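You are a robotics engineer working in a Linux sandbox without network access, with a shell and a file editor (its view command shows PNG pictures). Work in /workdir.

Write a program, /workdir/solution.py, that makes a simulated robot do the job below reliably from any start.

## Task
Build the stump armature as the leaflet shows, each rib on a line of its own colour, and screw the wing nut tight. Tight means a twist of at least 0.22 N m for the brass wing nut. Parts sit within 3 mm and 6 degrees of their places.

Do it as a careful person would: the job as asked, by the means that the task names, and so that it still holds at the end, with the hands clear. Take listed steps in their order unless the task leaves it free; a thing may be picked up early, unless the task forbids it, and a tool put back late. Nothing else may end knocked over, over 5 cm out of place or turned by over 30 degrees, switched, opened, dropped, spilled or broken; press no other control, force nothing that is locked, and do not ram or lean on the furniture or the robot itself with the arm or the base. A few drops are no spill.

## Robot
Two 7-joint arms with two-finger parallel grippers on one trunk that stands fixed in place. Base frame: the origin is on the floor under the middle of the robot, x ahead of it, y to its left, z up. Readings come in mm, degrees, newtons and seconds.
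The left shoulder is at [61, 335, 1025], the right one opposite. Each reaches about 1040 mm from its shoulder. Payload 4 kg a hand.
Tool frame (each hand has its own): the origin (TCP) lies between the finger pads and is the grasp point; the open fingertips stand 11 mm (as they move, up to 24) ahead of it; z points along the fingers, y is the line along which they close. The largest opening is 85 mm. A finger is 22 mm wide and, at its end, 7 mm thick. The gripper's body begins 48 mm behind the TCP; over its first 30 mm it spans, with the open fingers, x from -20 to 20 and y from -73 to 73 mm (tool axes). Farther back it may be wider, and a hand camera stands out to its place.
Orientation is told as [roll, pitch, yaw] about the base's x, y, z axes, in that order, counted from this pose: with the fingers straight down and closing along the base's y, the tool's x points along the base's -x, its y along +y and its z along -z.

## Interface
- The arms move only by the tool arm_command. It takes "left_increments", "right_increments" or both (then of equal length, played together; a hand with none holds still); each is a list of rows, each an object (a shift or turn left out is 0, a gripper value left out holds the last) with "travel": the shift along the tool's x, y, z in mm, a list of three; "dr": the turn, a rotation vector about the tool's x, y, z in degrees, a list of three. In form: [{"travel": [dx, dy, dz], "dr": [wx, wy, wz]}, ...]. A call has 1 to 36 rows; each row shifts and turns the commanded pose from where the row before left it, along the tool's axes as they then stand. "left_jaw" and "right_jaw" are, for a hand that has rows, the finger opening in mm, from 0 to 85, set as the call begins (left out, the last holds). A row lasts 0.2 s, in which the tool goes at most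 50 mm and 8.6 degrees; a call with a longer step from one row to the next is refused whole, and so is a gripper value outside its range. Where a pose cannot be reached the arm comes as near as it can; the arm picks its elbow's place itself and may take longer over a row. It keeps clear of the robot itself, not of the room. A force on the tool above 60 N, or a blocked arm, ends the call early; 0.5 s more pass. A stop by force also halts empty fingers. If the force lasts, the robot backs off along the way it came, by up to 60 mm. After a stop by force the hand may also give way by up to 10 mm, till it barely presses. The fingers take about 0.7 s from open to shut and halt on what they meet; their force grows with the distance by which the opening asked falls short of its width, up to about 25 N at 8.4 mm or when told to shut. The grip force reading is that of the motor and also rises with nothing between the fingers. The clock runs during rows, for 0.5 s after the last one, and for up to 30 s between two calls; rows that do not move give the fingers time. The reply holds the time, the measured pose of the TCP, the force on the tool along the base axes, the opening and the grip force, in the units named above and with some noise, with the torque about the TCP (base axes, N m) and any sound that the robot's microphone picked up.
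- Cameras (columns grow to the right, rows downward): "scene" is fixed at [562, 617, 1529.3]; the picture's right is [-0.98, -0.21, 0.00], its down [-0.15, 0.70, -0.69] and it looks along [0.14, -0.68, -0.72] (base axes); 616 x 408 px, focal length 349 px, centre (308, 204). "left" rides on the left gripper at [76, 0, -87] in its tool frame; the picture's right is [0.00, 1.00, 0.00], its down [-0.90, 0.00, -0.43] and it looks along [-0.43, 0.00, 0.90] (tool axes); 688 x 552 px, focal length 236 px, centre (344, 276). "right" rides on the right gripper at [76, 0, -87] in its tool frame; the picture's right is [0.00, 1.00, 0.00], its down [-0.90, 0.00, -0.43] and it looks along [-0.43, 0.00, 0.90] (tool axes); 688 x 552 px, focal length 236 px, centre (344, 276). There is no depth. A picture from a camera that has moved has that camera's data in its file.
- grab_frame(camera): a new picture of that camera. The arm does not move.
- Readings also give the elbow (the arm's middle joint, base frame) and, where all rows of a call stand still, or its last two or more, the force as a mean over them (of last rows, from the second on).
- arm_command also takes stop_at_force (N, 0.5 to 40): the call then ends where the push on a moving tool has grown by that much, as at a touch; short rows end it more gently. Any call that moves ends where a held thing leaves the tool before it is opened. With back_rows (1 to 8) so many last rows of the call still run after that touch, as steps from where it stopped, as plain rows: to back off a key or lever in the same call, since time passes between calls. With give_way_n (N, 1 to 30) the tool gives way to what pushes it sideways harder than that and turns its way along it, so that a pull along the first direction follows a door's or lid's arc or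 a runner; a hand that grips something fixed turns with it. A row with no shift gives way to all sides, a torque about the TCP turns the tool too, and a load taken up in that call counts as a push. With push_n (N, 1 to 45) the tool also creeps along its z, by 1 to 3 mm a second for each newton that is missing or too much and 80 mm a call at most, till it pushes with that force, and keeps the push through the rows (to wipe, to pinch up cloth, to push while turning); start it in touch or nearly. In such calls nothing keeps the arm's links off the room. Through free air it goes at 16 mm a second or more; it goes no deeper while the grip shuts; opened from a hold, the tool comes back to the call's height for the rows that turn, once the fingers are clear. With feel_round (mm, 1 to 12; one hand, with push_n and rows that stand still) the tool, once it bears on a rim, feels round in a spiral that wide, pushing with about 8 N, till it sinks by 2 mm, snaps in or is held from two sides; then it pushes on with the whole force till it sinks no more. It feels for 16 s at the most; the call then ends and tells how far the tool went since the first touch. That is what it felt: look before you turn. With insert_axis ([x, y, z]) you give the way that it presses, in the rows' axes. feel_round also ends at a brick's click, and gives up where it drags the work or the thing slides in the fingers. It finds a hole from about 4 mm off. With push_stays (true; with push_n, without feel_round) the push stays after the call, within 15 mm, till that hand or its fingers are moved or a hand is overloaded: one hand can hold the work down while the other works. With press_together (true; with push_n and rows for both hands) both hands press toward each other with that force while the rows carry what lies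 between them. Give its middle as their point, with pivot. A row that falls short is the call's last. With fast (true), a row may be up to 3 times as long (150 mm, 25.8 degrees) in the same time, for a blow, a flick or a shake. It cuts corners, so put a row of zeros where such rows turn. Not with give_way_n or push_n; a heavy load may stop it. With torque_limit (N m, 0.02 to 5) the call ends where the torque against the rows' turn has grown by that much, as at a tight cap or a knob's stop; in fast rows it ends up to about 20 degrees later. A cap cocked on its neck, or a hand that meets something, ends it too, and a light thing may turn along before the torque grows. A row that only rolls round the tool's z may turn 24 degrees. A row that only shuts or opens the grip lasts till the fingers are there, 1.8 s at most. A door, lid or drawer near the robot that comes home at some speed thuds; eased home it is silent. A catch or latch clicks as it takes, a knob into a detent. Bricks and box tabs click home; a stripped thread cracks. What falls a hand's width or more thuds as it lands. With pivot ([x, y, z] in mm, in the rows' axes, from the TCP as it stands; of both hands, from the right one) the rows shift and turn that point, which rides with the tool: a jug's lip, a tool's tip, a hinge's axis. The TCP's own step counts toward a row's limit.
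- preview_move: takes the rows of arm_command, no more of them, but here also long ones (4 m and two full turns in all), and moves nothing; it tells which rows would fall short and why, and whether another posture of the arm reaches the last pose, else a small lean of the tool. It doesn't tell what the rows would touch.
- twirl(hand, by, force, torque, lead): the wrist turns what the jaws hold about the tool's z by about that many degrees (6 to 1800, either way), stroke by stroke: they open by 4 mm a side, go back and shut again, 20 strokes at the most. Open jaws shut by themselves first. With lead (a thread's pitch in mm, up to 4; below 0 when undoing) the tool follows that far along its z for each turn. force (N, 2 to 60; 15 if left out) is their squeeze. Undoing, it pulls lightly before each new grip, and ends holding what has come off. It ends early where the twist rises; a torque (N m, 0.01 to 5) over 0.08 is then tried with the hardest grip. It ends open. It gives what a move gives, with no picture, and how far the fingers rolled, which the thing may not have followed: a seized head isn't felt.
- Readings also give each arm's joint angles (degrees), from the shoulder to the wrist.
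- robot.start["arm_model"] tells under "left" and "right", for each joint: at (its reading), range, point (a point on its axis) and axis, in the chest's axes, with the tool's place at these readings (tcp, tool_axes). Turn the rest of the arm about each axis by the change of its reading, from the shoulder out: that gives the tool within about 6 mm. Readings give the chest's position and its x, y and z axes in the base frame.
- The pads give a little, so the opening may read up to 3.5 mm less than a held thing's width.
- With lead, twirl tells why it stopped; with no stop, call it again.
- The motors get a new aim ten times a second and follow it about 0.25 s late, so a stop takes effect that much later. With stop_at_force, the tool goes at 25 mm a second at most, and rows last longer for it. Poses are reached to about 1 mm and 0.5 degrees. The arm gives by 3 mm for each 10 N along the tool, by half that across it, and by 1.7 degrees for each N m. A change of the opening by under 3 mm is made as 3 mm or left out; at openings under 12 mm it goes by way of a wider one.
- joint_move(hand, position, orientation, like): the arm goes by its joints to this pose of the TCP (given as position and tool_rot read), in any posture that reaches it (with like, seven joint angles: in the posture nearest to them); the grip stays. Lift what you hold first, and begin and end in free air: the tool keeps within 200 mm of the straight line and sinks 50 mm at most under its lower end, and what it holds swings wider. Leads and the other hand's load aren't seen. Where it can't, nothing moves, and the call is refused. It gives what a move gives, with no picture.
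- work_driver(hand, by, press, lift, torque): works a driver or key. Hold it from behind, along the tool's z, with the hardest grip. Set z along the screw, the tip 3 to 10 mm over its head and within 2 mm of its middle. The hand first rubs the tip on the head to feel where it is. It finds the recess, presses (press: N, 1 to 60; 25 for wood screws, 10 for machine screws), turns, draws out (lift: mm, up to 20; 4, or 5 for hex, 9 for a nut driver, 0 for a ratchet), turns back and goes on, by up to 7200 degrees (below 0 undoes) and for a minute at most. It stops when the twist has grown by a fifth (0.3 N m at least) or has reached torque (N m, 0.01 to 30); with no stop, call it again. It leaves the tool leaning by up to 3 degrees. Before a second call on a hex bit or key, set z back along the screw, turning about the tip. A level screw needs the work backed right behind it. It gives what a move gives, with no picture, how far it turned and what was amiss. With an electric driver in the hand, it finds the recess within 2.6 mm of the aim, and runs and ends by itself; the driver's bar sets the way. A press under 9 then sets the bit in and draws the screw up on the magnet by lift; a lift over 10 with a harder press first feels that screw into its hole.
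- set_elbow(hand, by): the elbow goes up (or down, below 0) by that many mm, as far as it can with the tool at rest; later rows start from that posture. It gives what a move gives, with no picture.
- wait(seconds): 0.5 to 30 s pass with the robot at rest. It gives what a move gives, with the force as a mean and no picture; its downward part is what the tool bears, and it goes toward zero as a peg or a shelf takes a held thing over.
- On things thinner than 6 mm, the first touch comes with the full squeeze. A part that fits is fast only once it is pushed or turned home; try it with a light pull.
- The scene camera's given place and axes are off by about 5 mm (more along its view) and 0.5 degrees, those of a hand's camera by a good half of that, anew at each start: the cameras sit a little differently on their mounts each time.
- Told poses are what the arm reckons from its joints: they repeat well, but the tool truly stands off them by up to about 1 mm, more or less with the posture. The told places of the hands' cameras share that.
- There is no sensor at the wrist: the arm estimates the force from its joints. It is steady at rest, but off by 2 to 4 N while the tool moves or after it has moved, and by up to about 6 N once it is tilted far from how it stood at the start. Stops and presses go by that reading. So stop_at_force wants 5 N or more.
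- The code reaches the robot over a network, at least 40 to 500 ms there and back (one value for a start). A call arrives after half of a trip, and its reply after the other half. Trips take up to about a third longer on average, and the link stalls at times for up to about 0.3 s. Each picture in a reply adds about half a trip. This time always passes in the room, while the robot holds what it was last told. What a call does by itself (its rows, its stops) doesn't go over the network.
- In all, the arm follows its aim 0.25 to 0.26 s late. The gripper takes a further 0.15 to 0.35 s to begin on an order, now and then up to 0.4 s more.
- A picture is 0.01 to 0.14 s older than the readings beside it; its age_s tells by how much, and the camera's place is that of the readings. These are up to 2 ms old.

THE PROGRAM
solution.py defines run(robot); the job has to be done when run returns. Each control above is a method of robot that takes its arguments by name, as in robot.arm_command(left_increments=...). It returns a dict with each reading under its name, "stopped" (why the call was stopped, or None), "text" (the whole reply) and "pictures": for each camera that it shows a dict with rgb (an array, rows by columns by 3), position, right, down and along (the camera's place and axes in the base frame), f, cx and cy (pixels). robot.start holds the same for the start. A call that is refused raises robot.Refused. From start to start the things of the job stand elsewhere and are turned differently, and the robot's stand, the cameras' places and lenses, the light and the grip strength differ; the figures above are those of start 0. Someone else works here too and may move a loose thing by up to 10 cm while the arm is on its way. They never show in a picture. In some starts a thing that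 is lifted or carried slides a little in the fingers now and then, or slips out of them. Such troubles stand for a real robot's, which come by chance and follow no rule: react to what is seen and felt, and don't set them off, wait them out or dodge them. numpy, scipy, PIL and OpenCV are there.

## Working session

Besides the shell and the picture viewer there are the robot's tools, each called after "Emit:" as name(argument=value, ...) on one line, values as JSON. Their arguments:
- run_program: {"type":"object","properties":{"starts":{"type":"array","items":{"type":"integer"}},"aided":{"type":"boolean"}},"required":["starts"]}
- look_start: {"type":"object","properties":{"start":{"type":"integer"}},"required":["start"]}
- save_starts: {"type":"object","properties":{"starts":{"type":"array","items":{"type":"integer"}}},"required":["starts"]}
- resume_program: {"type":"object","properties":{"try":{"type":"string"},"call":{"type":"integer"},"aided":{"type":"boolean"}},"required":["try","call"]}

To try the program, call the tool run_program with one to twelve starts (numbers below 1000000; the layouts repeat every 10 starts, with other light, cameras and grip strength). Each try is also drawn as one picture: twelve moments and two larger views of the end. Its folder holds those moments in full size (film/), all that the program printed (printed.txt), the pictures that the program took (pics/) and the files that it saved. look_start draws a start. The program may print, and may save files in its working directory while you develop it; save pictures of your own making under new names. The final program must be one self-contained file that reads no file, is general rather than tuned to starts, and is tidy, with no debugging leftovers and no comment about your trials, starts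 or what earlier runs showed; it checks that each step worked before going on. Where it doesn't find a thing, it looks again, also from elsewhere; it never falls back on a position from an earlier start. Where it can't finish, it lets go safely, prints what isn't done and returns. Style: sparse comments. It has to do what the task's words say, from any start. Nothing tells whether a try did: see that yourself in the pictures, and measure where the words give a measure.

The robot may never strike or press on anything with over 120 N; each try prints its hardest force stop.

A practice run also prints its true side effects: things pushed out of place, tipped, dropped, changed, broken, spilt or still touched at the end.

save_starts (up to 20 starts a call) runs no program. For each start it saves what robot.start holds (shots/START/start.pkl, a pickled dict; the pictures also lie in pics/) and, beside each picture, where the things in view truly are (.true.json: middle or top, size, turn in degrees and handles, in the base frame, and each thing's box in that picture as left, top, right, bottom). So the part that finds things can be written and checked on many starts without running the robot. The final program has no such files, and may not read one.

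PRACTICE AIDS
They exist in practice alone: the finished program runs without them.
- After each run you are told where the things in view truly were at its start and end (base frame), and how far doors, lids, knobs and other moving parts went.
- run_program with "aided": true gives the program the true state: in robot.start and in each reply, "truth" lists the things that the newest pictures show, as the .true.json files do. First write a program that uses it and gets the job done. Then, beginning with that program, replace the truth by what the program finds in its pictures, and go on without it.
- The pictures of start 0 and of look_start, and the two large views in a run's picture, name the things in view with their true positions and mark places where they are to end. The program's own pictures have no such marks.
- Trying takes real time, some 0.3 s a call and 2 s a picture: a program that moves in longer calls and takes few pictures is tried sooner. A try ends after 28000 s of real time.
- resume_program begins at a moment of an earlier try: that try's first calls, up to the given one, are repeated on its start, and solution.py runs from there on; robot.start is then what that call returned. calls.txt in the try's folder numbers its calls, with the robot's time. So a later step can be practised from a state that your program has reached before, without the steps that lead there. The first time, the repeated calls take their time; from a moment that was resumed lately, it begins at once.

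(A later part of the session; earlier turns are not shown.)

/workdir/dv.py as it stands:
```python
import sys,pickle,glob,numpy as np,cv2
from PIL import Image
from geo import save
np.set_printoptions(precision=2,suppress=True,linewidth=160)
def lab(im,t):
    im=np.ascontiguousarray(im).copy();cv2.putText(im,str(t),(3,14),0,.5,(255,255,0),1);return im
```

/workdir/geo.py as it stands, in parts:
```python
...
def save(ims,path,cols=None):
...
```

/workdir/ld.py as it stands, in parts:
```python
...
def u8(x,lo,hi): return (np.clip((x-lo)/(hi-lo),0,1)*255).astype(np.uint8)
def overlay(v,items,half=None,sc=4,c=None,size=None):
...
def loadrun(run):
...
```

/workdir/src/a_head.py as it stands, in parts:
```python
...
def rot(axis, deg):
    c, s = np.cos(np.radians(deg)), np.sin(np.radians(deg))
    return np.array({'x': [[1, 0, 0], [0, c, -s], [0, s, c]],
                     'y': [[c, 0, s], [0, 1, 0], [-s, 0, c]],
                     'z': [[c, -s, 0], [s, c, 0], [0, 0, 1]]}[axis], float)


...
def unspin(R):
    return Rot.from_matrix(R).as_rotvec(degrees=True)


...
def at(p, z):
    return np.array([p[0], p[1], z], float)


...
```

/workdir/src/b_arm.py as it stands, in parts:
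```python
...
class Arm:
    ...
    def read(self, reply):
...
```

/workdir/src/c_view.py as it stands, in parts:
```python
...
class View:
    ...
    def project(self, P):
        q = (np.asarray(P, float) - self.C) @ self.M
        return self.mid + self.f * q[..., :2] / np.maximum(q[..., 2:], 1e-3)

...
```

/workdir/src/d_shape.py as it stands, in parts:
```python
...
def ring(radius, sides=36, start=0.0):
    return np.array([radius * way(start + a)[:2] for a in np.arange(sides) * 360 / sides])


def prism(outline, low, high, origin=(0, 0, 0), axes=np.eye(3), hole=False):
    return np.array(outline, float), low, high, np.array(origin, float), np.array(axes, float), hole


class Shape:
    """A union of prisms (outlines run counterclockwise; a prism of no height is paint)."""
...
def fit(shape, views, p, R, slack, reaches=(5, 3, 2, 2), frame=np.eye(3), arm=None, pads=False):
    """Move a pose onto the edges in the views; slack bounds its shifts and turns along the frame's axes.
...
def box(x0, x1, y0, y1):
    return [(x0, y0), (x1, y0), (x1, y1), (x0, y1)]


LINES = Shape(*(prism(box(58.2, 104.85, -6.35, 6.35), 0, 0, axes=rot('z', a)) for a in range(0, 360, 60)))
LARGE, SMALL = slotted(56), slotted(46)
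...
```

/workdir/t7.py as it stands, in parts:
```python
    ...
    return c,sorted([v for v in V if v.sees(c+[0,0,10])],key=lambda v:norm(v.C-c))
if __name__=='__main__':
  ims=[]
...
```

View /workdir/v/a.png

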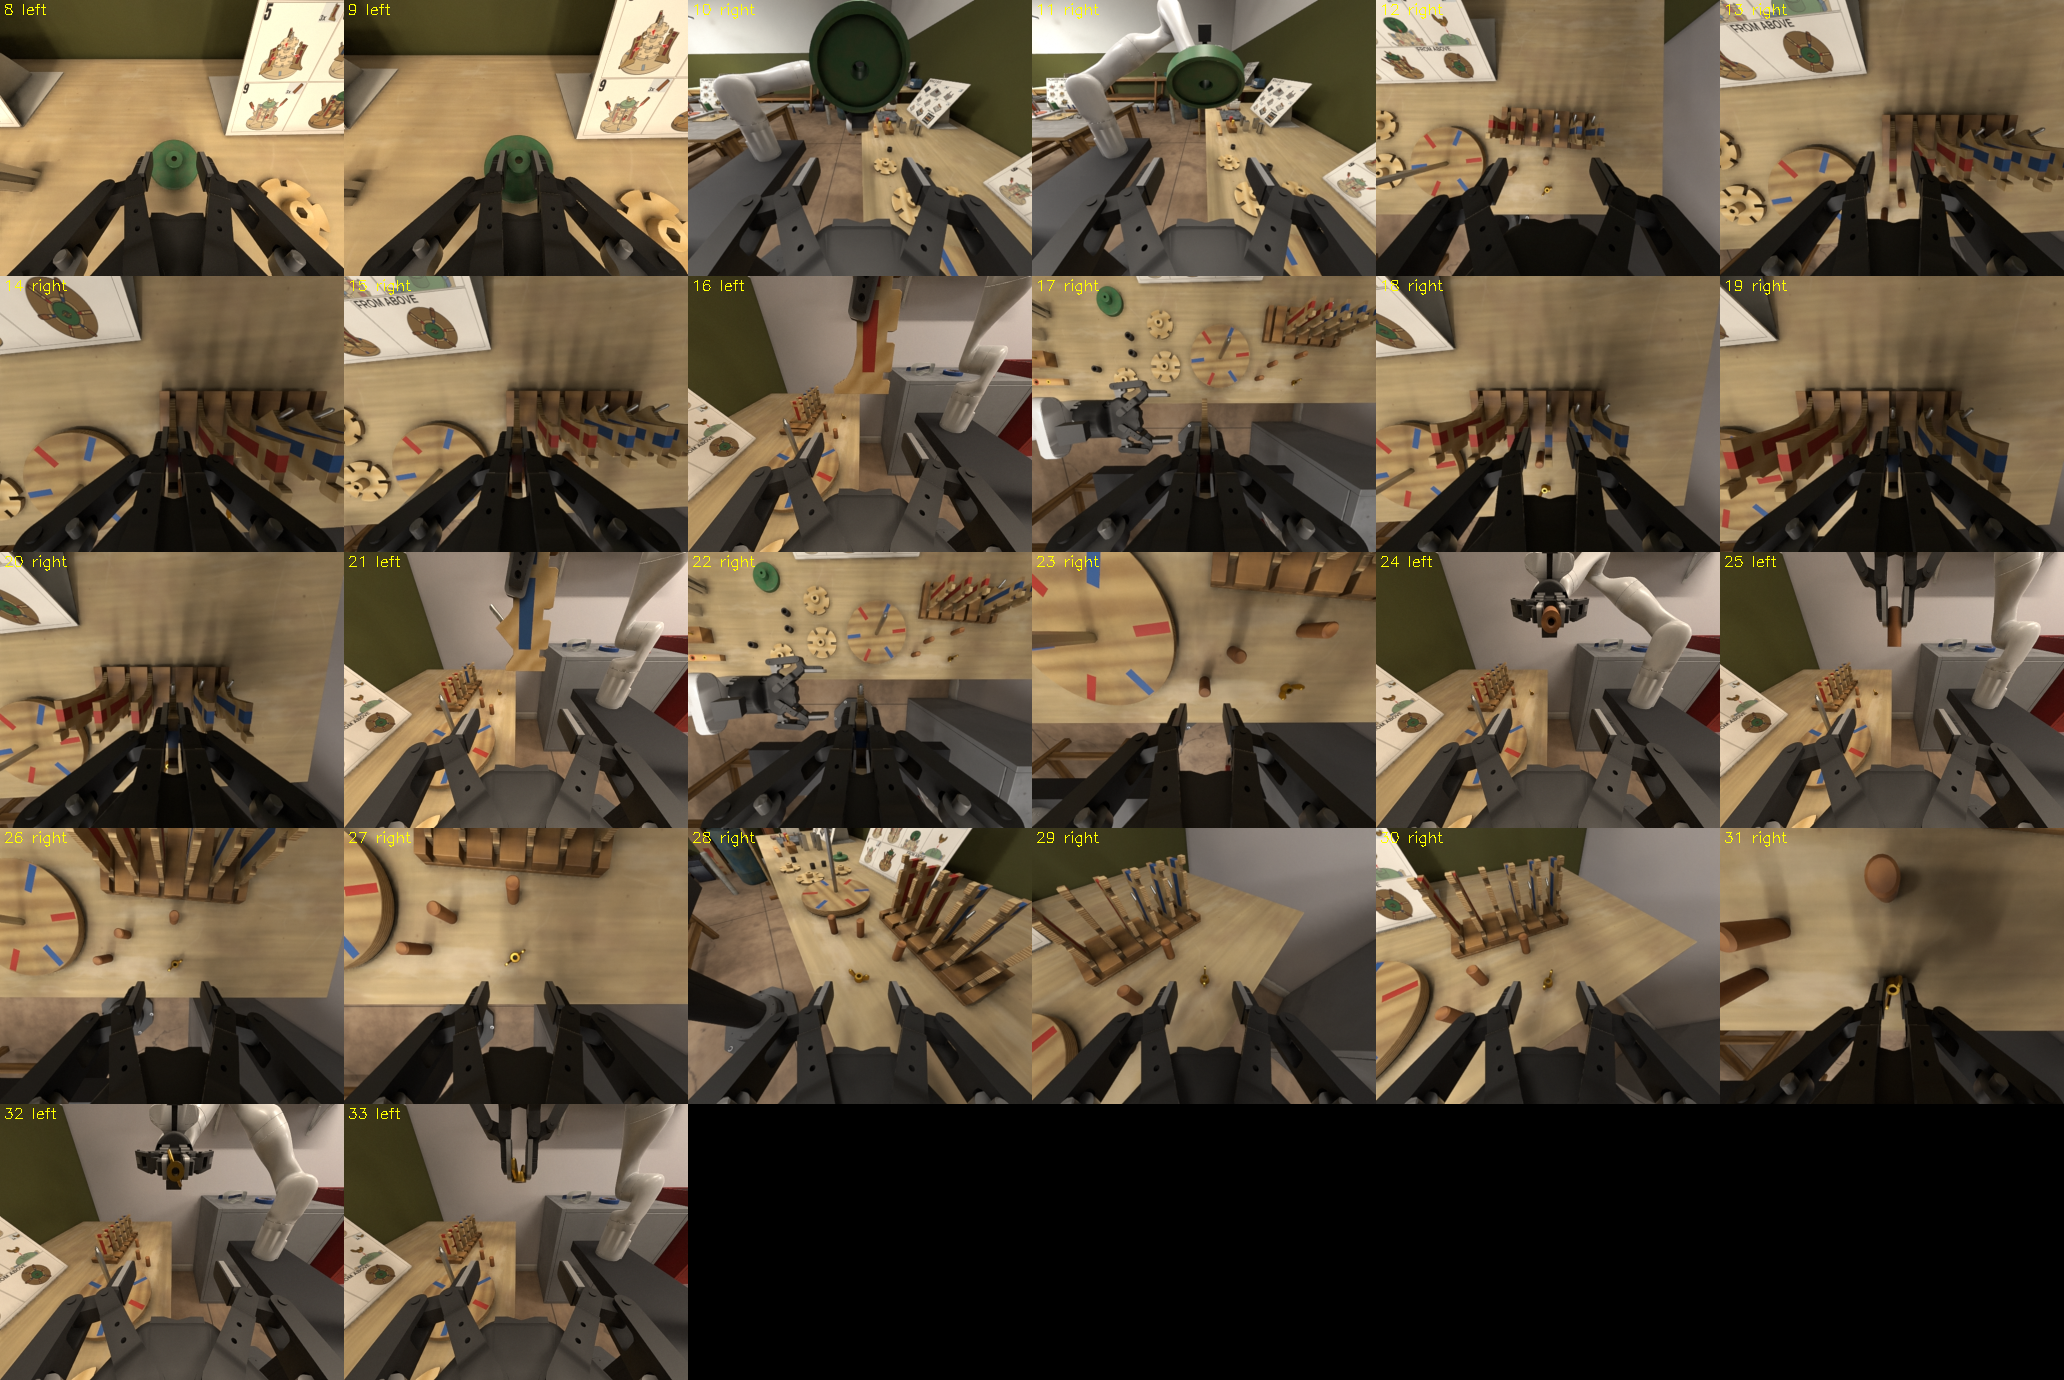

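```bash
cd /workdir; grep -n "r play\|r jump" runs/010_start1/log.txt | sed -n 12,60p | cut -c1-190; cat > t10.py <<'E'
from ld import *
L=loadrun('010_start1')
def plane(v,O,ex,ey,x0,x1,y0,y1,s,step=10):
    u=np.arange(x0,x1,1/s);w=np.arange(y1,y0,-1/s)
    P=np.array(O,float)+u[None,:,None]*np.array(ex,float)+w[:,None,None]*np.array(ey,float)
    im=cv2.remap(v.raw,v.project(P).astype(np.float32),None,cv2.INTER_CUBIC)
    im=u8((im/255.)**.7,0,.85);ov=im.copy()
    for k in range(-300,300,step):
        x=int(round((k-x0)*s));y=int(round((y1-k)*s))
        cv2.line(ov,(x,0),(x,9999),(0,255,255),1);cv2.line(ov,(0,y),(9999,y),(0,255,255),1)
    im=cv2.addWeighted(im,.75,ov,.25,0)
    for k in range(-300,300,step):
        x=int(round((k-x0)*s));y=int(round((y1-k)*s))
        cv2.putText(im,str(k),(x+1,10),0,.35,(255,255,0),1);cv2.putText(im,str(k),(1,y-1),0,.35,(255,255,0),1)
    return im
if __name__=='__main__':
    ims=[]
    for i in (16,21):
        v=L[i];r=L[i+1]
        print(r.p,r.R,v.C)
        O=r.p+[-37,4.5,-108]
        ims.append(plane(v,O,[1,0,0],[0,0,1],-10,90,-10,140,7))
    save(ims,'v/a.png')
E
python3 t10.py
```

```text
51:138    r jump [767.0, -290.9, 960.0] err [0.2, 0.1, 0.5] [-0.0, -0.1, -0.0] F [0.8, -0.4, 0.9] w 85.1 [4, 49, 2, 49, 1, 67, -8]   
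52:140    r play [767.0, -290.9, 899.0] err [-0.4, -0.0, -0.4] [0.0, 0.1, -0.0] F [0.0, 0.6, 0.8] w 40.3 [5, 51, 2, 56, 1, 59, -8]   
53:142    r play [767.0, -290.9, 874.0] err [0.3, -0.1, 0.1] [0.0, 0.0, -0.0] F [-1.0, 0.8, 0.5] w 26.2 [5, 52, 2, 58, 1, 55, -8]   
54:143    r play [767.0, -290.9, 854.0] err [0.3, -0.2, -0.5] [0.0, 0.1, -0.0] F [0.3, 0.6, 0.9] w 26.2 [5, 54, 2, 59, 1, 53, -8] {'stop_at_force': 8}  
55:144    r play [767.0, -290.9, 854.0] err [0.4, -0.3, -0.2] [0.0, 0.0, -0.0] F [0.5, 0.5, 1.1] w 8.7 [5, 54, 2, 59, 1, 53, -8]   
56:146    r play [767.0, -290.9, 899.0] err [0.2, -0.1, 0.2] [0.0, 0.1, -0.0] F [-0.1, 0.5, -0.8] w 8.7 [5, 51, 2, 55, 1, 59, -8]   
57:147    r play [752.0, -289.8, 994.0] err [-1.2, 0.1, -0.3] [0.0, 0.1, -0.0] F [0.0, 1.4, -0.3] w 8.7 [5, 46, 2, 49, 1, 70, -8]   
58:150    r play [480.0, -50.0, 1120.0] err [-0.6, 0.3, -0.4] [-0.3, -0.3, -0.2] F [1.0, -0.4, -0.5] w 8.7 [39, 17, -2, 74, 11, 77, -42]   
59:154    r play [767.0, -290.9, 914.0] err [0.3, 0.7, -0.9] [0.1, 0.2, -0.1] F [-0.2, -0.2, -0.7] w 8.7 [5, 51, 2, 54, 0, 61, -8]   
60:156    r play [767.0, -290.9, 851.0] err [0.8, 0.6, 18.8] [0.1, 0.1, -0.0] F [-0.2, 0.6, 0.3] w 8.7 [5, 53, 2, 58, 0, 55, -8] {'stop_at_force': 6} stopped in row 2 (right hand): the force
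61:158    r play [767.8, -290.3, 869.8] err [0.0, 0.0, 0.1] [0.0, 0.0, 0.0] F [0.0, 0.6, -0.2] w 25.8 [5, 53, 2, 58, 0, 55, -8]   
62:159    r play [767.8, -290.3, 979.8] err [-0.7, 0.4, -0.2] [-0.0, 0.0, 0.0] F [-0.6, 0.4, 0.1] w 25.8 [5, 49, 2, 46, 0, 71, -8]   
63:160    r jump [757.0, -429.1, 960.0] err [-0.2, 0.4, 0.2] [0.2, 0.1, -0.0] F [0.2, 0.0, 0.2] w 25.8 [-9, 48, 0, 50, -2, 67, 5]   
64:162    r play [757.0, -429.1, 899.0] err [-0.4, -0.2, -0.2] [0.1, 0.2, -0.1] F [-0.3, 0.4, 1.0] w 39.9 [-9, 50, 0, 57, -2, 58, 6]   
65:164    r play [757.0, -429.1, 874.0] err [0.3, 0.2, -0.3] [0.1, 0.1, -0.0] F [0.3, 0.7, 0.9] w 25.8 [-9, 52, 0, 59, -2, 54, 6]   
66:165    r play [757.0, -429.1, 854.0] err [0.3, -0.6, 0.3] [0.0, 0.0, -0.0] F [0.2, 0.9, 1.3] w 25.8 [-9, 53, 0, 60, -2, 52, 6] {'stop_at_force': 8}  
67:166    r play [757.0, -429.1, 854.0] err [0.3, -0.5, 0.5] [0.1, -0.1, 0.0] F [0.2, 1.2, 1.1] w 9.1 [-9, 53, 0, 60, -2, 52, 6]   
68:167    r play [757.0, -429.1, 899.0] err [0.1, 0.1, 0.1] [0.0, 0.0, -0.0] F [0.1, 0.0, -0.7] w 8.7 [-9, 51, 0, 57, -2, 58, 6]   
69:169    r play [742.0, -428.0, 994.0] err [-0.8, -0.7, 0.2] [0.0, 0.0, -0.0] F [0.3, 0.1, -0.9] w 8.7 [-9, 45, 0, 51, -2, 70, 5]   
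70:172    r play [480.0, -50.0, 1120.0] err [-0.7, 1.0, -1.4] [-0.2, -0.3, -0.1] F [-0.1, 0.5, 0.5] w 8.7 [36, 18, -5, 74, 12, 77, -42]   
71:176    r play [757.0, -429.1, 914.0] err [0.8, 0.2, -0.6] [-0.0, -0.2, 0.2] F [-0.1, -0.1, 0.6] w 8.7 [-8, 50, 1, 56, -2, 59, 6]   
72:180    r play [757.0, -429.1, 851.0] err [0.2, 0.4, 3.5] [-0.0, 0.0, 0.1] F [0.2, -0.2, 0.9] w 8.7 [-8, 53, 0, 61, -2, 51, 6] {'stop_at_force': 6} stopped in row 2 (right hand): the force
73:181    r play [757.2, -428.7, 854.5] err [0.0, 0.0, -0.1] [0.0, 0.0, 0.0] F [0.3, -0.2, 0.7] w 25.8 [-8, 53, 0, 61, -2, 52, 6]   
74:182    r play [757.2, -428.7, 964.5] err [-0.1, 0.1, 0.2] [0.0, 0.1, 0.0] F [0.5, 0.3, 0.3] w 25.8 [-8, 48, 1, 50, -2, 67, 6]   
75:184    r jump [582.0, -258.0, 960.0] err [-0.2, 0.1, 0.6] [0.2, -0.3, -0.1] F [0.3, 0.5, 1.0] w 25.8 [7, 33, 0, 77, 0, 70, -8]   
76:185    r play [582.0, -258.0, 849.0] err [0.0, 0.4, 0.4] [-0.1, 0.2, -0.1] F [-0.2, 0.3, 0.1] w 39.9 [8, 41, 0, 85, 0, 54, -8]   
77:188    r play [582.0, -258.0, 789.0] err [0.2, -0.2, -0.2] [-0.0, 0.1, -0.0] F [-0.4, -1.0, -0.1] w 39.9 [8, 46, 0, 88, 0, 46, -8] {'stop_at_force': 8}  
78:190    r play [582.0, -258.0, 789.0] err [0.2, -0.2, -0.2] [-0.0, 0.1, -0.0] F [-0.6, -0.9, 0.0] w 17.9 [8, 46, 0, 88, 0, 46, -8]   
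79:192    r play [582.0, -258.0, 1000.0] err [-1.0, -0.3, 0.0] [-0.0, 0.1, -0.0] F [-0.5, -0.1, -0.3] w 17.9 [8, 32, 0, 72, 0, 77, -8]   
80:197    r play [480.0, -60.0, 1080.0] err [0.2, 0.0, 0.0] [0.1, 0.1, 0.1] F [1.2, -3.6, 0.2] w 17.9 [-44, 53, -66, 108, -49, 45, 121]   
81:199    r play [480.0, -60.0, 1090.0] err [0.0, -0.9, 0.1] [-0.1, -0.5, 0.0] F [-0.4, -0.5, 0.4] w 17.9 [6, 26, -35, 71, 7, 81, 52]   
82:204    r play [582.0, -258.0, 799.0] err [0.3, 0.4, -0.4] [-0.1, -0.1, 0.1] F [-0.2, 0.5, 1.0] w 17.9 [4, 45, -6, 88, 6, 47, -13]   
83:205    r play [582.0, -258.0, 786.0] err [-1.0, 0.6, 2.9] [-0.1, 0.0, -0.0] F [-0.1, -0.3, 1.5] w 17.9 [4, 46, -6, 88, 6, 46, -13] {'stop_at_force': 6} stopped in row 1 (right hand): the 
84:207    r play [581.0, -257.4, 788.9] err [0.1, 0.0, 0.0] [0.0, 0.0, 0.0] F [-0.1, -0.3, 1.3] w 60.4 [4, 46, -6, 88, 6, 46, -13]   
85:208    r play [581.0, -257.4, 848.9] err [0.5, -0.6, -0.1] [0.0, -0.1, -0.0] F [-0.5, -1.1, 1.0] w 60.4 [4, 41, -7, 86, 6, 54, -12]   
86:209    r play [581.2, -257.7, 900.0] err [-0.2, -0.2, -0.4] [0.0, 0.1, -0.0] F [-1.3, -1.4, 0.1] w 60.0 [4, 37, -7, 82, 5, 61, -12]   
87:211    r jump [560.0, -400.0, 900.0] err [-0.2, 0.1, -0.1] [0.0, -0.2, 0.1] F [1.1, 0.8, -0.4] w 60.4 [-10, 26, 0, 104, -5, 35, 13]   
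88:212    r play [530.0, -407.8, 830.0] err [0.1, 0.4, 0.9] [-0.1, -0.3, 0.1] F [0.3, 1.1, 0.8] w 60.4 [-16, 30, -5, 119, -8, 11, 20]   
89:214    r play [530.0, -407.6, 900.0] err [0.2, -0.1, -0.3] [0.0, 0.2, -0.0] F [0.2, 1.3, 1.1] w 60.4 [-15, 22, -3, 114, -7, 25, 18]   
90:221    r jump [535.0, -468.4, 900.0] err [0.2, 0.0, -0.3] [0.1, 0.1, -0.1] F [-0.2, 0.3, 1.5] w 60.4 [-49, 48, -2, 95, -57, 75, 143]   
91:222    r play [535.0, -468.4, 830.0] err [0.4, -0.3, 0.4] [0.2, -0.1, -0.0] F [2.0, 0.7, 0.6] w 60.4 [-49, 56, -2, 94, -59, 71, 150]   
92:223    r play [535.2, -468.6, 900.0] err [-0.7, -0.0, -0.2] [-0.2, 0.2, -0.1] F [1.8, 1.0, 1.2] w 60.4 [-49, 48, -2, 95, -57, 75, 143]   
93:231    r jump [525.0, -354.2, 900.0] err [-0.3, -0.0, -0.1] [0.0, 0.0, 0.2] F [0.3, 1.7, -1.0] w 60.4 [33, 38, 2, 127, -91, -58, 18]   
94:232    r play [525.0, -354.2, 830.0] err [0.3, 0.2, 0.0] [-0.1, -0.2, 0.1] F [0.4, 1.2, -1.2] w 60.4 [33, 50, 2, 126, -84, -58, 4]   
95:233    r play [525.1, -354.1, 900.0] err [-0.5, -0.6, 0.4] [0.1, 0.1, 0.2] F [-1.2, 1.1, -0.5] w 60.4 [32, 38, 1, 127, -91, -58, 18]   
96:235    r play [500.0, -407.8, 900.0] err [15.0, 31.7, 0.5] [0.0, -0.0, -29.7] F [1.0, 2.0, 0.1] w 60.0 [2, 39, -26, 145, -56, -73, 10]   
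97:236    r play [500.0, -407.8, 830.0] err [14.8, 31.5, 0.5] [0.0, -0.1, -29.7] F [0.2, 2.0, -0.3] w 60.4 [-5, 60, -35, 144, -51, -95, 6]   
98:237    r play [500.0, -407.8, 900.0] err [14.9, 31.8, 0.9] [0.0, 0.0, -29.8] F [1.2, 1.9, -0.3] w 60.4 [-11, 45, -45, 144, -59, -86, 17]   
99:245    r jump [570.0, -407.8, 900.0] err [-0.1, -0.0, 0.3] [0.2, -0.0, -0.2] F [-0.3, 0.2, 0.4] w 60.4 [-10, 36, -2, 85, 1, 60, 8]   
[ 480.43  -49.28 1119.62] [[ 0.97 -0.    0.26]
 [-0.   -1.   -0.01]
 [ 0.26  0.01 -0.97]] [ 482.81  116.46 1071.6 ]
[ 479.86  -48.7  1118.75] [[ 0.97 -0.    0.26]
 [ 0.   -1.   -0.  ]
 [ 0.26  0.   -0.97]] [ 482.81  116.56 1071.7 ]
```

View /workdir/v/a.png

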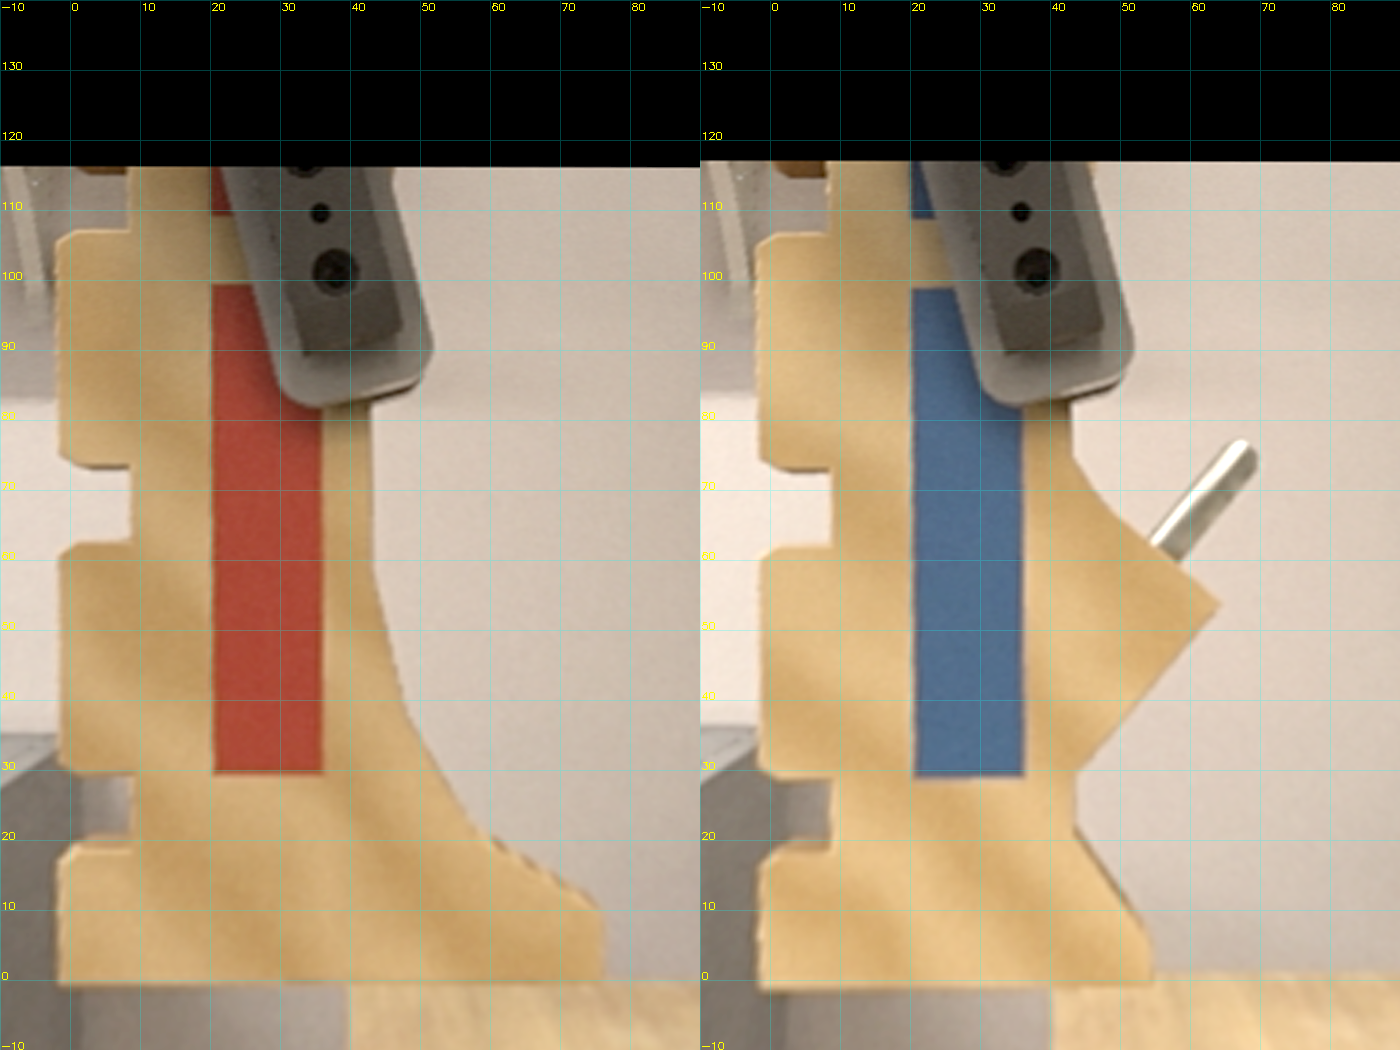

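```bash
cd /workdir; cat > t11.py <<'E'
from t10 import *
def crop(v,u,w,h,s): return cv2.resize(u8((v.raw[max(0,w-h):max(0,w-h)+2*h,u-h:u+h]/255.)**.55,0,.8),None,fx=s,fy=s,interpolation=cv2.INTER_CUBIC)
ims=[crop(L[10],344,120,120,2),crop(L[11],346,150,96,2.5),crop(L[24],350,135,40,6),crop(L[25],350,140,60,4),crop(L[32],350,135,40,6),crop(L[33],350,130,40,6),crop(L[31],344,330,48,5),crop(L[28],440,140,120,2)]
save(ims,'v/a.png',4)
E
python3 t11.py; grep -n " l play\| l jump" runs/010_start1/log.txt | sed -n 10,22p | cut -c1-150; tail -8 runs/010_start1/log.txt | cut -c1-150
```

```text
28:72    l play [827.9, 274.5, 777.5] err [-0.9, 0.2, -0.3] [-0.0, -0.0, -0.1] F [-1.1, 1.4, 3.5] w 40.3 [2, 61, -7, 91, -16, -28, 17] {'stop_at_force
29:74    l play [827.9, 274.5, 777.5] err [-0.3, -0.8, 0.9] [-0.1, 0.0, -0.1] F [-0.7, 2.4, 4.3] w 28.1 [2, 61, -7, 91, -16, -28, 17]   
30:74    l play [827.9, 274.5, 807.5] err [-0.2, -0.4, -0.2] [0.0, 0.0, 0.0] F [-3.3, 0.2, 1.5] w 28.1 [2, 58, -6, 91, -18, -25, 17]   
32:76    l play [827.8, 274.3, 1000.0] err [-0.5, 0.6, -0.1] [0.0, 0.2, -0.1] F [-2.1, 2.1, 2.4] w 28.1 [12, 38, 10, 87, -26, 1, 19]   
34:86    l jump [480.0, 60.0, 1060.0] err [0.4, -0.1, 0.0] [0.2, -0.1, 0.1] F [1.4, 2.6, 1.8] w 28.1 [-21, 26, -33, 101, -49, 58, 110]   
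35:88    l play [480.0, 60.0, 1080.0] err [-0.4, -0.6, 0.1] [-0.1, 0.2, 0.1] F [-1.4, 7.0, 1.3] w 28.1 [-30, 80, -50, 108, -75, 78, 168]   
39:99    l play [480.0, 60.0, 1080.0] err [0.8, 0.7, -0.2] [0.0, -0.1, 0.0] F [0.3, 5.0, 2.3] w 28.1 [-34, 58, -46, 111, -74, 67, 153]   
42:111    l play [480.0, 60.0, 1060.0] err [0.2, -0.2, 0.7] [0.1, -0.0, -0.2] F [-0.3, 2.8, -0.3] w 28.1 [-22, 26, -34, 101, -49, 58, 109]   
43:119    l jump [827.8, 274.3, 950.0] err [-0.5, -0.2, -0.2] [-0.1, 0.1, -0.2] F [-1.8, 0.2, 2.0] w 28.1 [6, 42, 0, 90, -36, -8, 33]   
44:120    l play [827.8, 274.3, 807.4] err [-0.1, -0.1, 0.8] [-0.2, -0.1, -0.0] F [-2.5, 0.0, 2.5] w 28.1 [-2, 58, -13, 91, -23, -27, 27]   
45:122    l play [827.8, 274.3, 776.8] err [0.6, -0.3, 1.4] [0.0, -0.0, -0.1] F [-2.6, 2.2, 5.9] w 28.1 [-2, 62, -14, 90, -21, -29, 26] {'stop_at_forc
46:124    l play [827.8, 274.3, 776.8] err [0.0, -0.2, -0.6] [0.0, -0.2, -0.2] F [-3.4, 0.7, 1.0] w 85.1 [-2, 62, -14, 90, -20, -30, 26]   
47:126    l play [827.8, 274.3, 1000.0] err [-0.4, -0.7, -0.1] [0.1, 0.1, -0.3] F [-2.7, 1.8, 2.6] w 84.7 [12, 38, 10, 87, -36, 1, 29]   
237    r play [500.0, -407.8, 900.0] err [14.9, 31.8, 0.9] [0.0, 0.0, -29.8] F [1.2, 1.9, -0.3] w 60.4 [-11, 45, -45, 144, -59, -86, 17]   
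245    r jump [570.0, -407.8, 900.0] err [-0.1, -0.0, 0.3] [0.2, -0.0, -0.2] F [-0.3, 0.2, 0.4] w 60.4 [-10, 36, -2, 85, 1, 60, 8]   
246    r play [570.0, -407.8, 830.0] err [0.4, 0.3, -0.1] [0.2, -0.0, -0.2] F [-0.6, -1.2, -0.1] w 60.4 [-10, 41, -1, 89, 1, 50, 8]   
249    r play [570.0, -407.8, 768.0] err [-0.5, -0.3, -0.5] [0.1, -0.0, -0.1] F [0.1, -0.9, 0.1] w 60.0 [-10, 47, -1, 92, 1, 42, 8] {'stop_at_force': 
251    r play [570.0, -407.8, 768.0] err [-0.5, -0.3, -0.1] [0.1, -0.1, -0.1] F [0.2, -0.7, 0.2] w 16.7 [-10, 47, -1, 92, 1, 42, 8]   
253    r play [570.0, -407.8, 1000.0] err [-0.7, 0.4, 0.4] [0.1, -0.0, -0.1] F [-0.5, -1.4, 0.1] w 16.7 [-10, 30, -1, 74, 0, 76, 8]   
258    r play [480.0, -60.0, 1080.0] err [-0.6, 0.8, -0.2] [-0.1, -0.3, 0.0] F [0.2, -3.5, 0.5] w 16.7 [-31, 39, -39, 108, -68, 64, 136]   
261    r play [480.0, -60.0, 1090.0] err [-0.4, -0.1, -0.4] [-0.0, 0.2, 0.0] F [-0.9, -0.5, 1.0] w 16.7 [15, 24, -20, 71, -1, 82, 57]   
```

View /workdir/v/a.png

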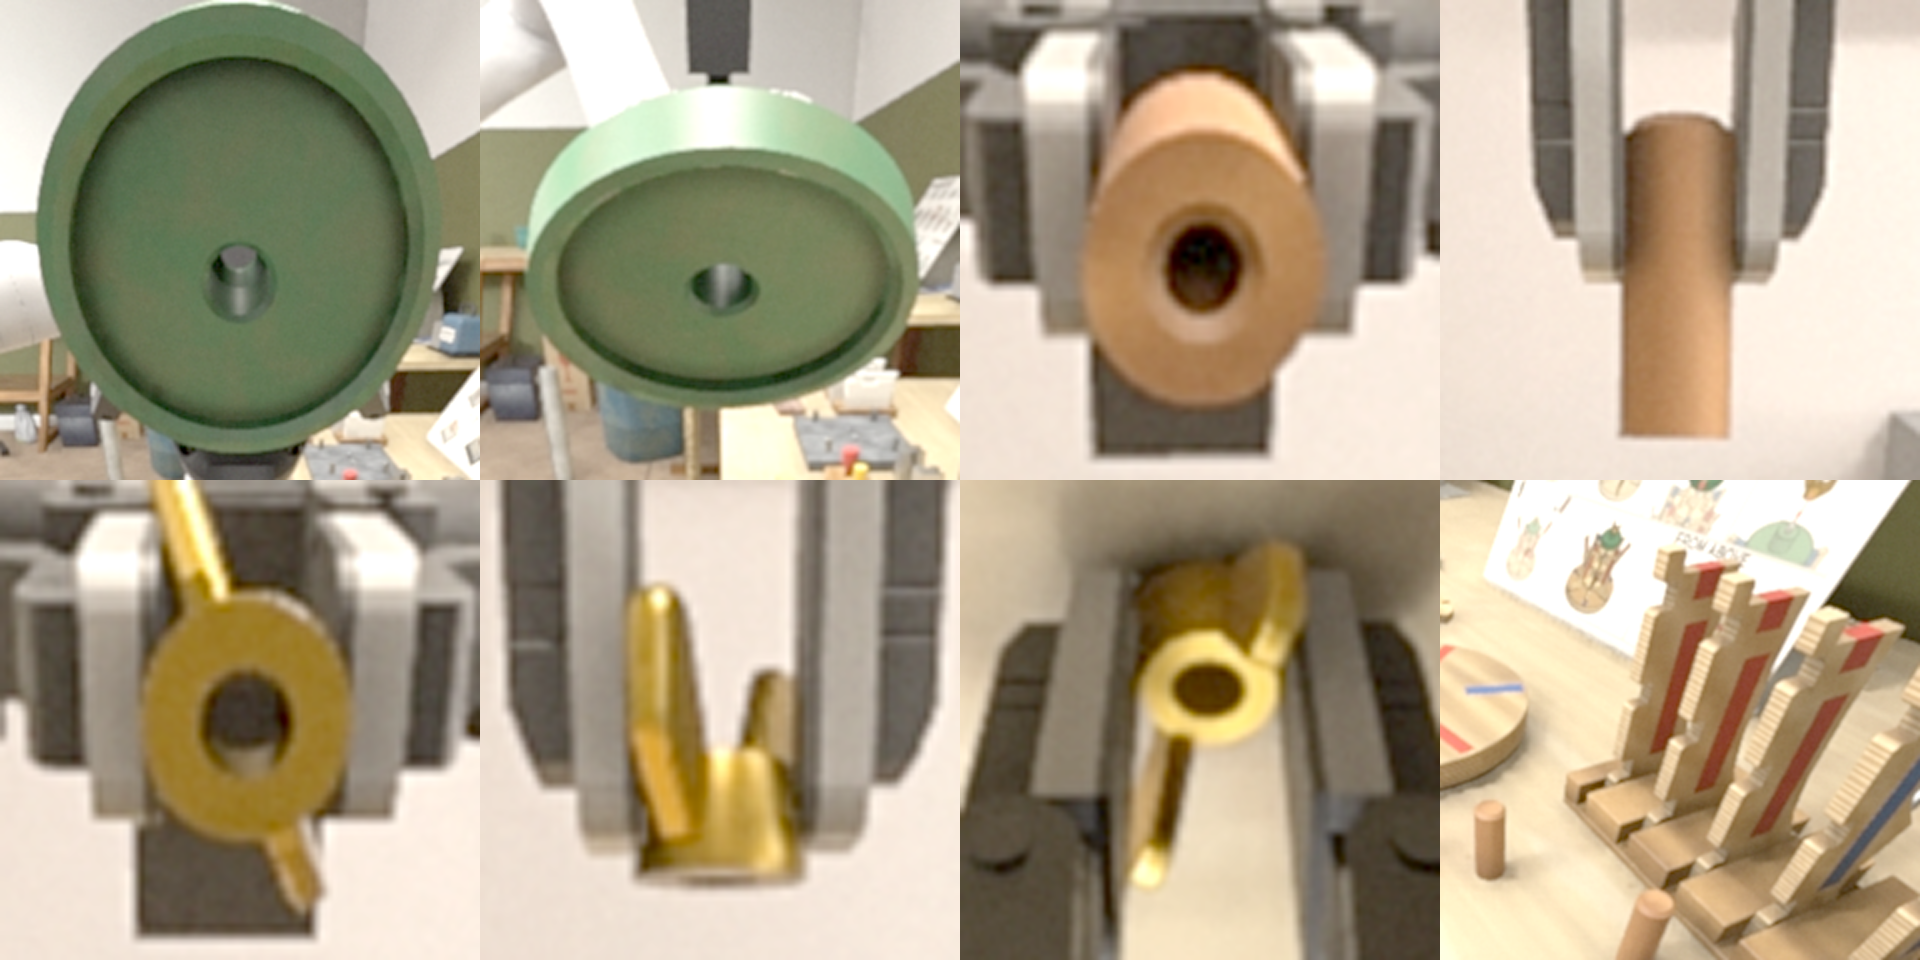

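```bash
cd /workdir
mv src/y_explore.py explore_old.py
python3 - <<'E'
s=open('/workdir/src/d_shape.py').read()
s=s.replace('''LINES = Shape(''','''def rib(outer, *extras):
    """The origin is the foot of the inner edge; x runs outward."""
    notch = [(0, 11.7), (2.3, 9.7), (10, 9.7), (10, -0.7), (2.3, -0.7), (0, -2.7)]
    outline = [(0, 0), *outer, (45, 104), (48, 122), (11, 122), (11, 131), (0, 131)]
    outline += [(u, h + level) for level in (108, 64, 20) for u, h in notch]
    paint = [prism(box(-8, 8, low, high), 4.5, 4.5, (30, 0, 0), rot('z', a) @ ON_EDGE)
             for a in (0, 180) for low, high in ((30, 100), (110, 122))]
    return Shape(prism(outline, -4.5, 4.5, axes=ON_EDGE), prism(box(22, 38, -4.5, 4.5), 122, 122), *paint, *extras)


ON_EDGE = rot('x', 90)
PIN_FOOT, PIN_AXES = np.array([58, 0, 61.3]), rot('y', 40)
RED = rib([(78, 0), (78, 10), (60, 22), (50, 38), (45, 58)])
BLUE = rib([(56, 0), (55.5, 8), (45, 22), (45, 30), (66, 54.6), (50, 68), (45, 76)],
           prism(ring(2.5, 16), 0, 19.6, PIN_FOOT, PIN_AXES))
WING = [(8.5, 1), (21, 9), (21.5, 17), (17, 22.5), (12, 20), (7, 10)]
NUT = Shape(prism(ring(9.1, 24), 0, 1), prism(ring(7.2, 24), 1, 10), prism(ring(4, 16), 0, 10, hole=True),
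            *(prism(WING, -1.8, 1.8, axes=rot('z', a) @ ON_EDGE) for a in (0, 180)), pitch=1.5)
LINES = Shape(''')
open('/workdir/src/d_shape.py','w').write(s)
E
cat > t12.py <<'E'
from t10 import *
import time
t=time.time()
ims=[]
for i,sh,c,u in ((28,RED,(771,-291),39),(30,RED,(771,-291),39),(29,RED,(762,-383),39),(13,RED,(769,-291),39),(18,BLUE,(756,-429),36),(12,BLUE,(756,-429),36),(13,BLUE,(756,-429),36),(18,RED,(762,-383),39)):
    v=L[i];R=rot('z',-4);p=at(c,746)-u*R[:,0]
    q,Q,met=fit(sh,[v],p,R,[8,8,3,2,2,6],(5,3,2,2))
    print(i,q-p,unspin(Q@R.T),met)
    ims.append(lab(overlay(v,[(sh,q,Q)],half=60,size=480,c=q+Q@[30,0,90]),i))
save(ims,'v/a.png',4)
E
python3 t12.py
```

```text
28 [ 0.51  0.78 -1.22] [-0.16  0.31  0.3 ] 0.7468820214271545
30 [ 0.83  0.13 -1.04] [-0.01  0.56  0.06] 0.7787678837776184
29 [ 0.52 -0.23 -0.08] [-0.5   0.46 -0.61] 0.7598108649253845
13 [0.45 0.96 0.34] [ 0.29  0.08 -0.44] 0.8743373155593872
18 [0.12 1.19 0.09] [-0.01  0.05 -0.4 ] 0.7798689603805542
12 [ 0.9  -0.83  0.09] [-0.78 -0.36 -0.19] 0.683224618434906
13 [-0.51 -0.05 -0.69] [-0.08  0.17 -0.12] 0.6647284626960754
18 [ 0.26 -0.1   0.05] [-0.17  0.31  0.33] 0.8103898763656616
```

View /workdir/v/a.png

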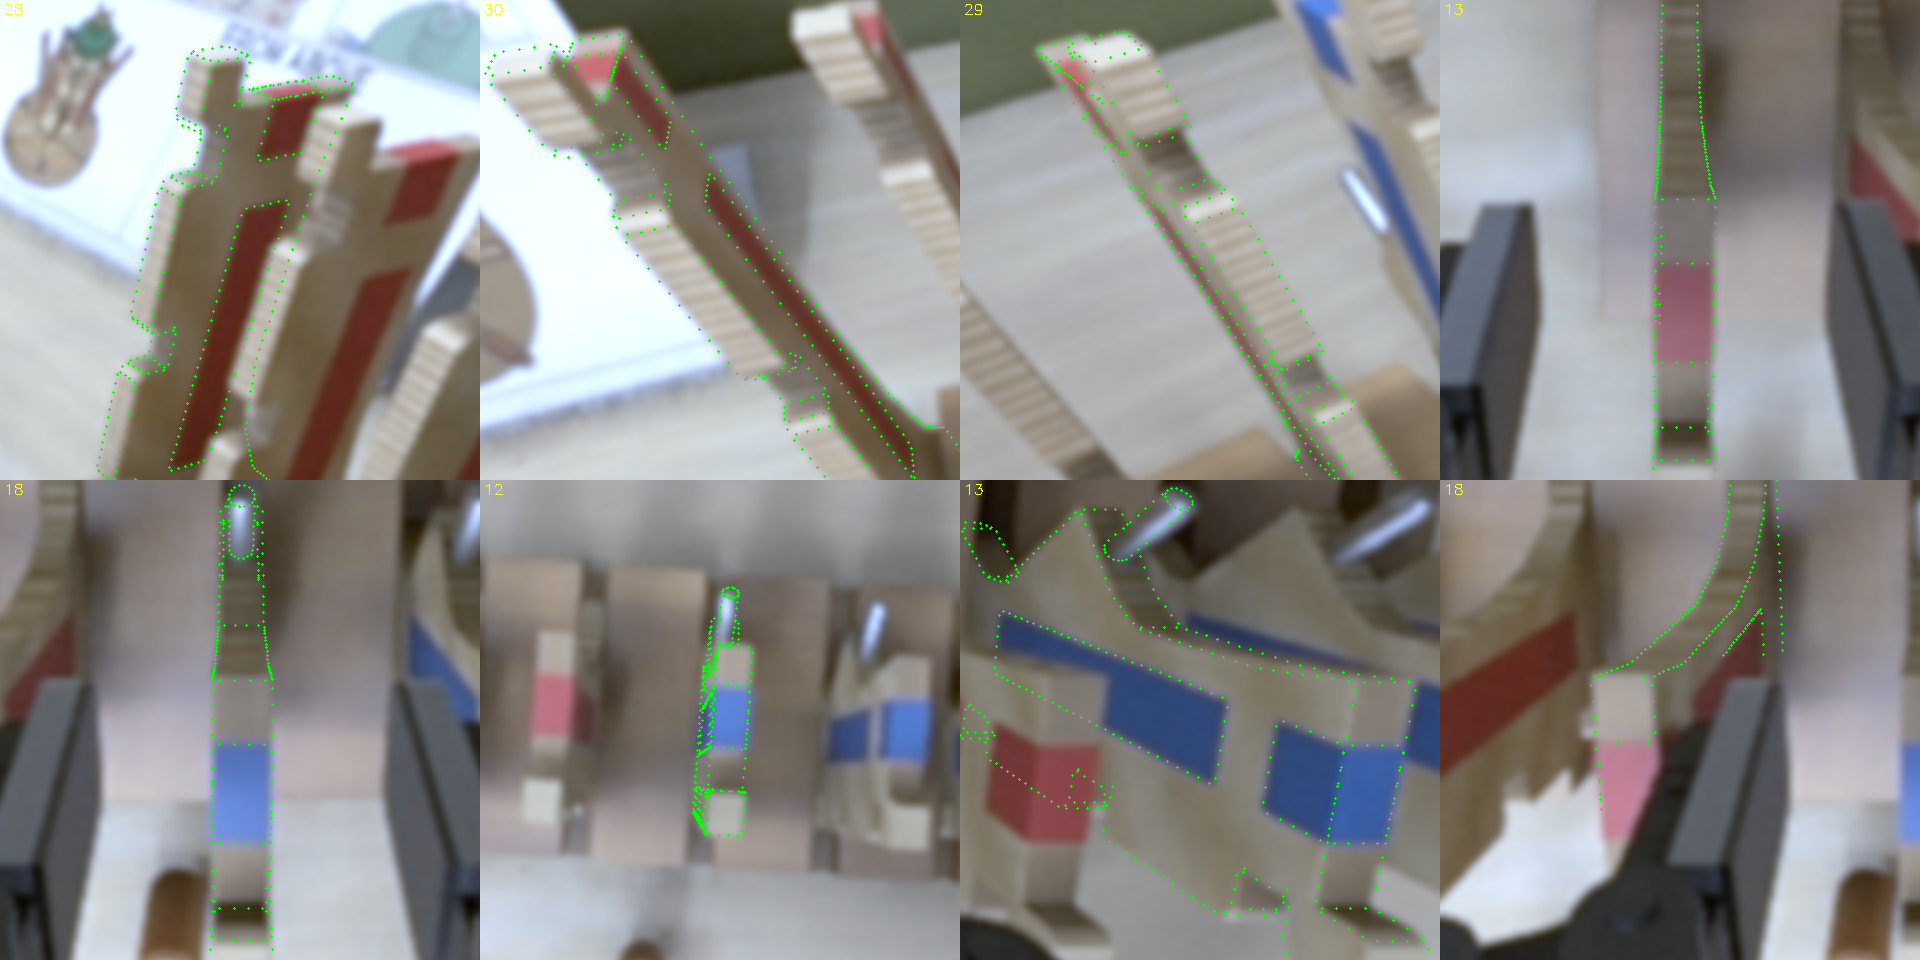

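```bash
cd /workdir; cat > t13.py <<'E'
from t10 import *
ims=[];ims2=[]
for g,i,sh,c,u in ((14,14,RED,(769.4,-290.5),39),(14,15,RED,(769.4,-290.5),39),(14,17,RED,(769.4,-290.5),39),(19,19,BLUE,(756,-428.5),36),(19,20,BLUE,(756,-428.5),36),(19,22,BLUE,(756,-428.5),36)):
    G=L[g];v=L[i];R=rot('z',-4);p=at(c,746)-u*R[:,0]
    hp,hR=G.R.T@(p-G.p)*[1,0,1],G.R.T@R
    p,R=v.p+v.R@hp,v.R@hR
    q,Q,met=fit(sh,[v],p,R,[8,2,8,1,8,2],(5,3,2,2),frame=v.R)
    print(i,R.T@(q+Q@[37,0,108]-p-R@[37,0,108]),R.T@unspin(Q@R.T),met)
    ims.append(lab(overlay(v,[(sh,q,Q)],half=110,size=660,c=v.p)[:,220:440],i))
    v.rgb=v.rgb*(.5+.5*v.free[...,None])*1.6
    ims.append(overlay(v,[],half=110,size=660,c=v.p)[:,280:380])
W=np.concatenate(ims,1);save([W],'v/a.png')
E
python3 t13.py
```

```text
14 [ 0.69  0.22 -1.09] [0.1  0.39 0.5 ] 0.9366785883903503
15 [ 0.58 -0.01 -1.22] [0.01 0.34 0.04] 0.8284158706665039
17 [1.04 0.05 1.16] [0.03 0.38 0.14] 0.7688591480255127
19 [-0.14  0.15 -1.38] [ 0.09 -0.29  0.06] 0.5125230550765991
20 [-1.29 -0.28 -2.71] [ 0.16 -0.62 -0.12] 0.7229925394058228
22 [-0.8  -0.06 -1.52] [ 0.13 -0.8  -0.02] 0.7036176323890686
```

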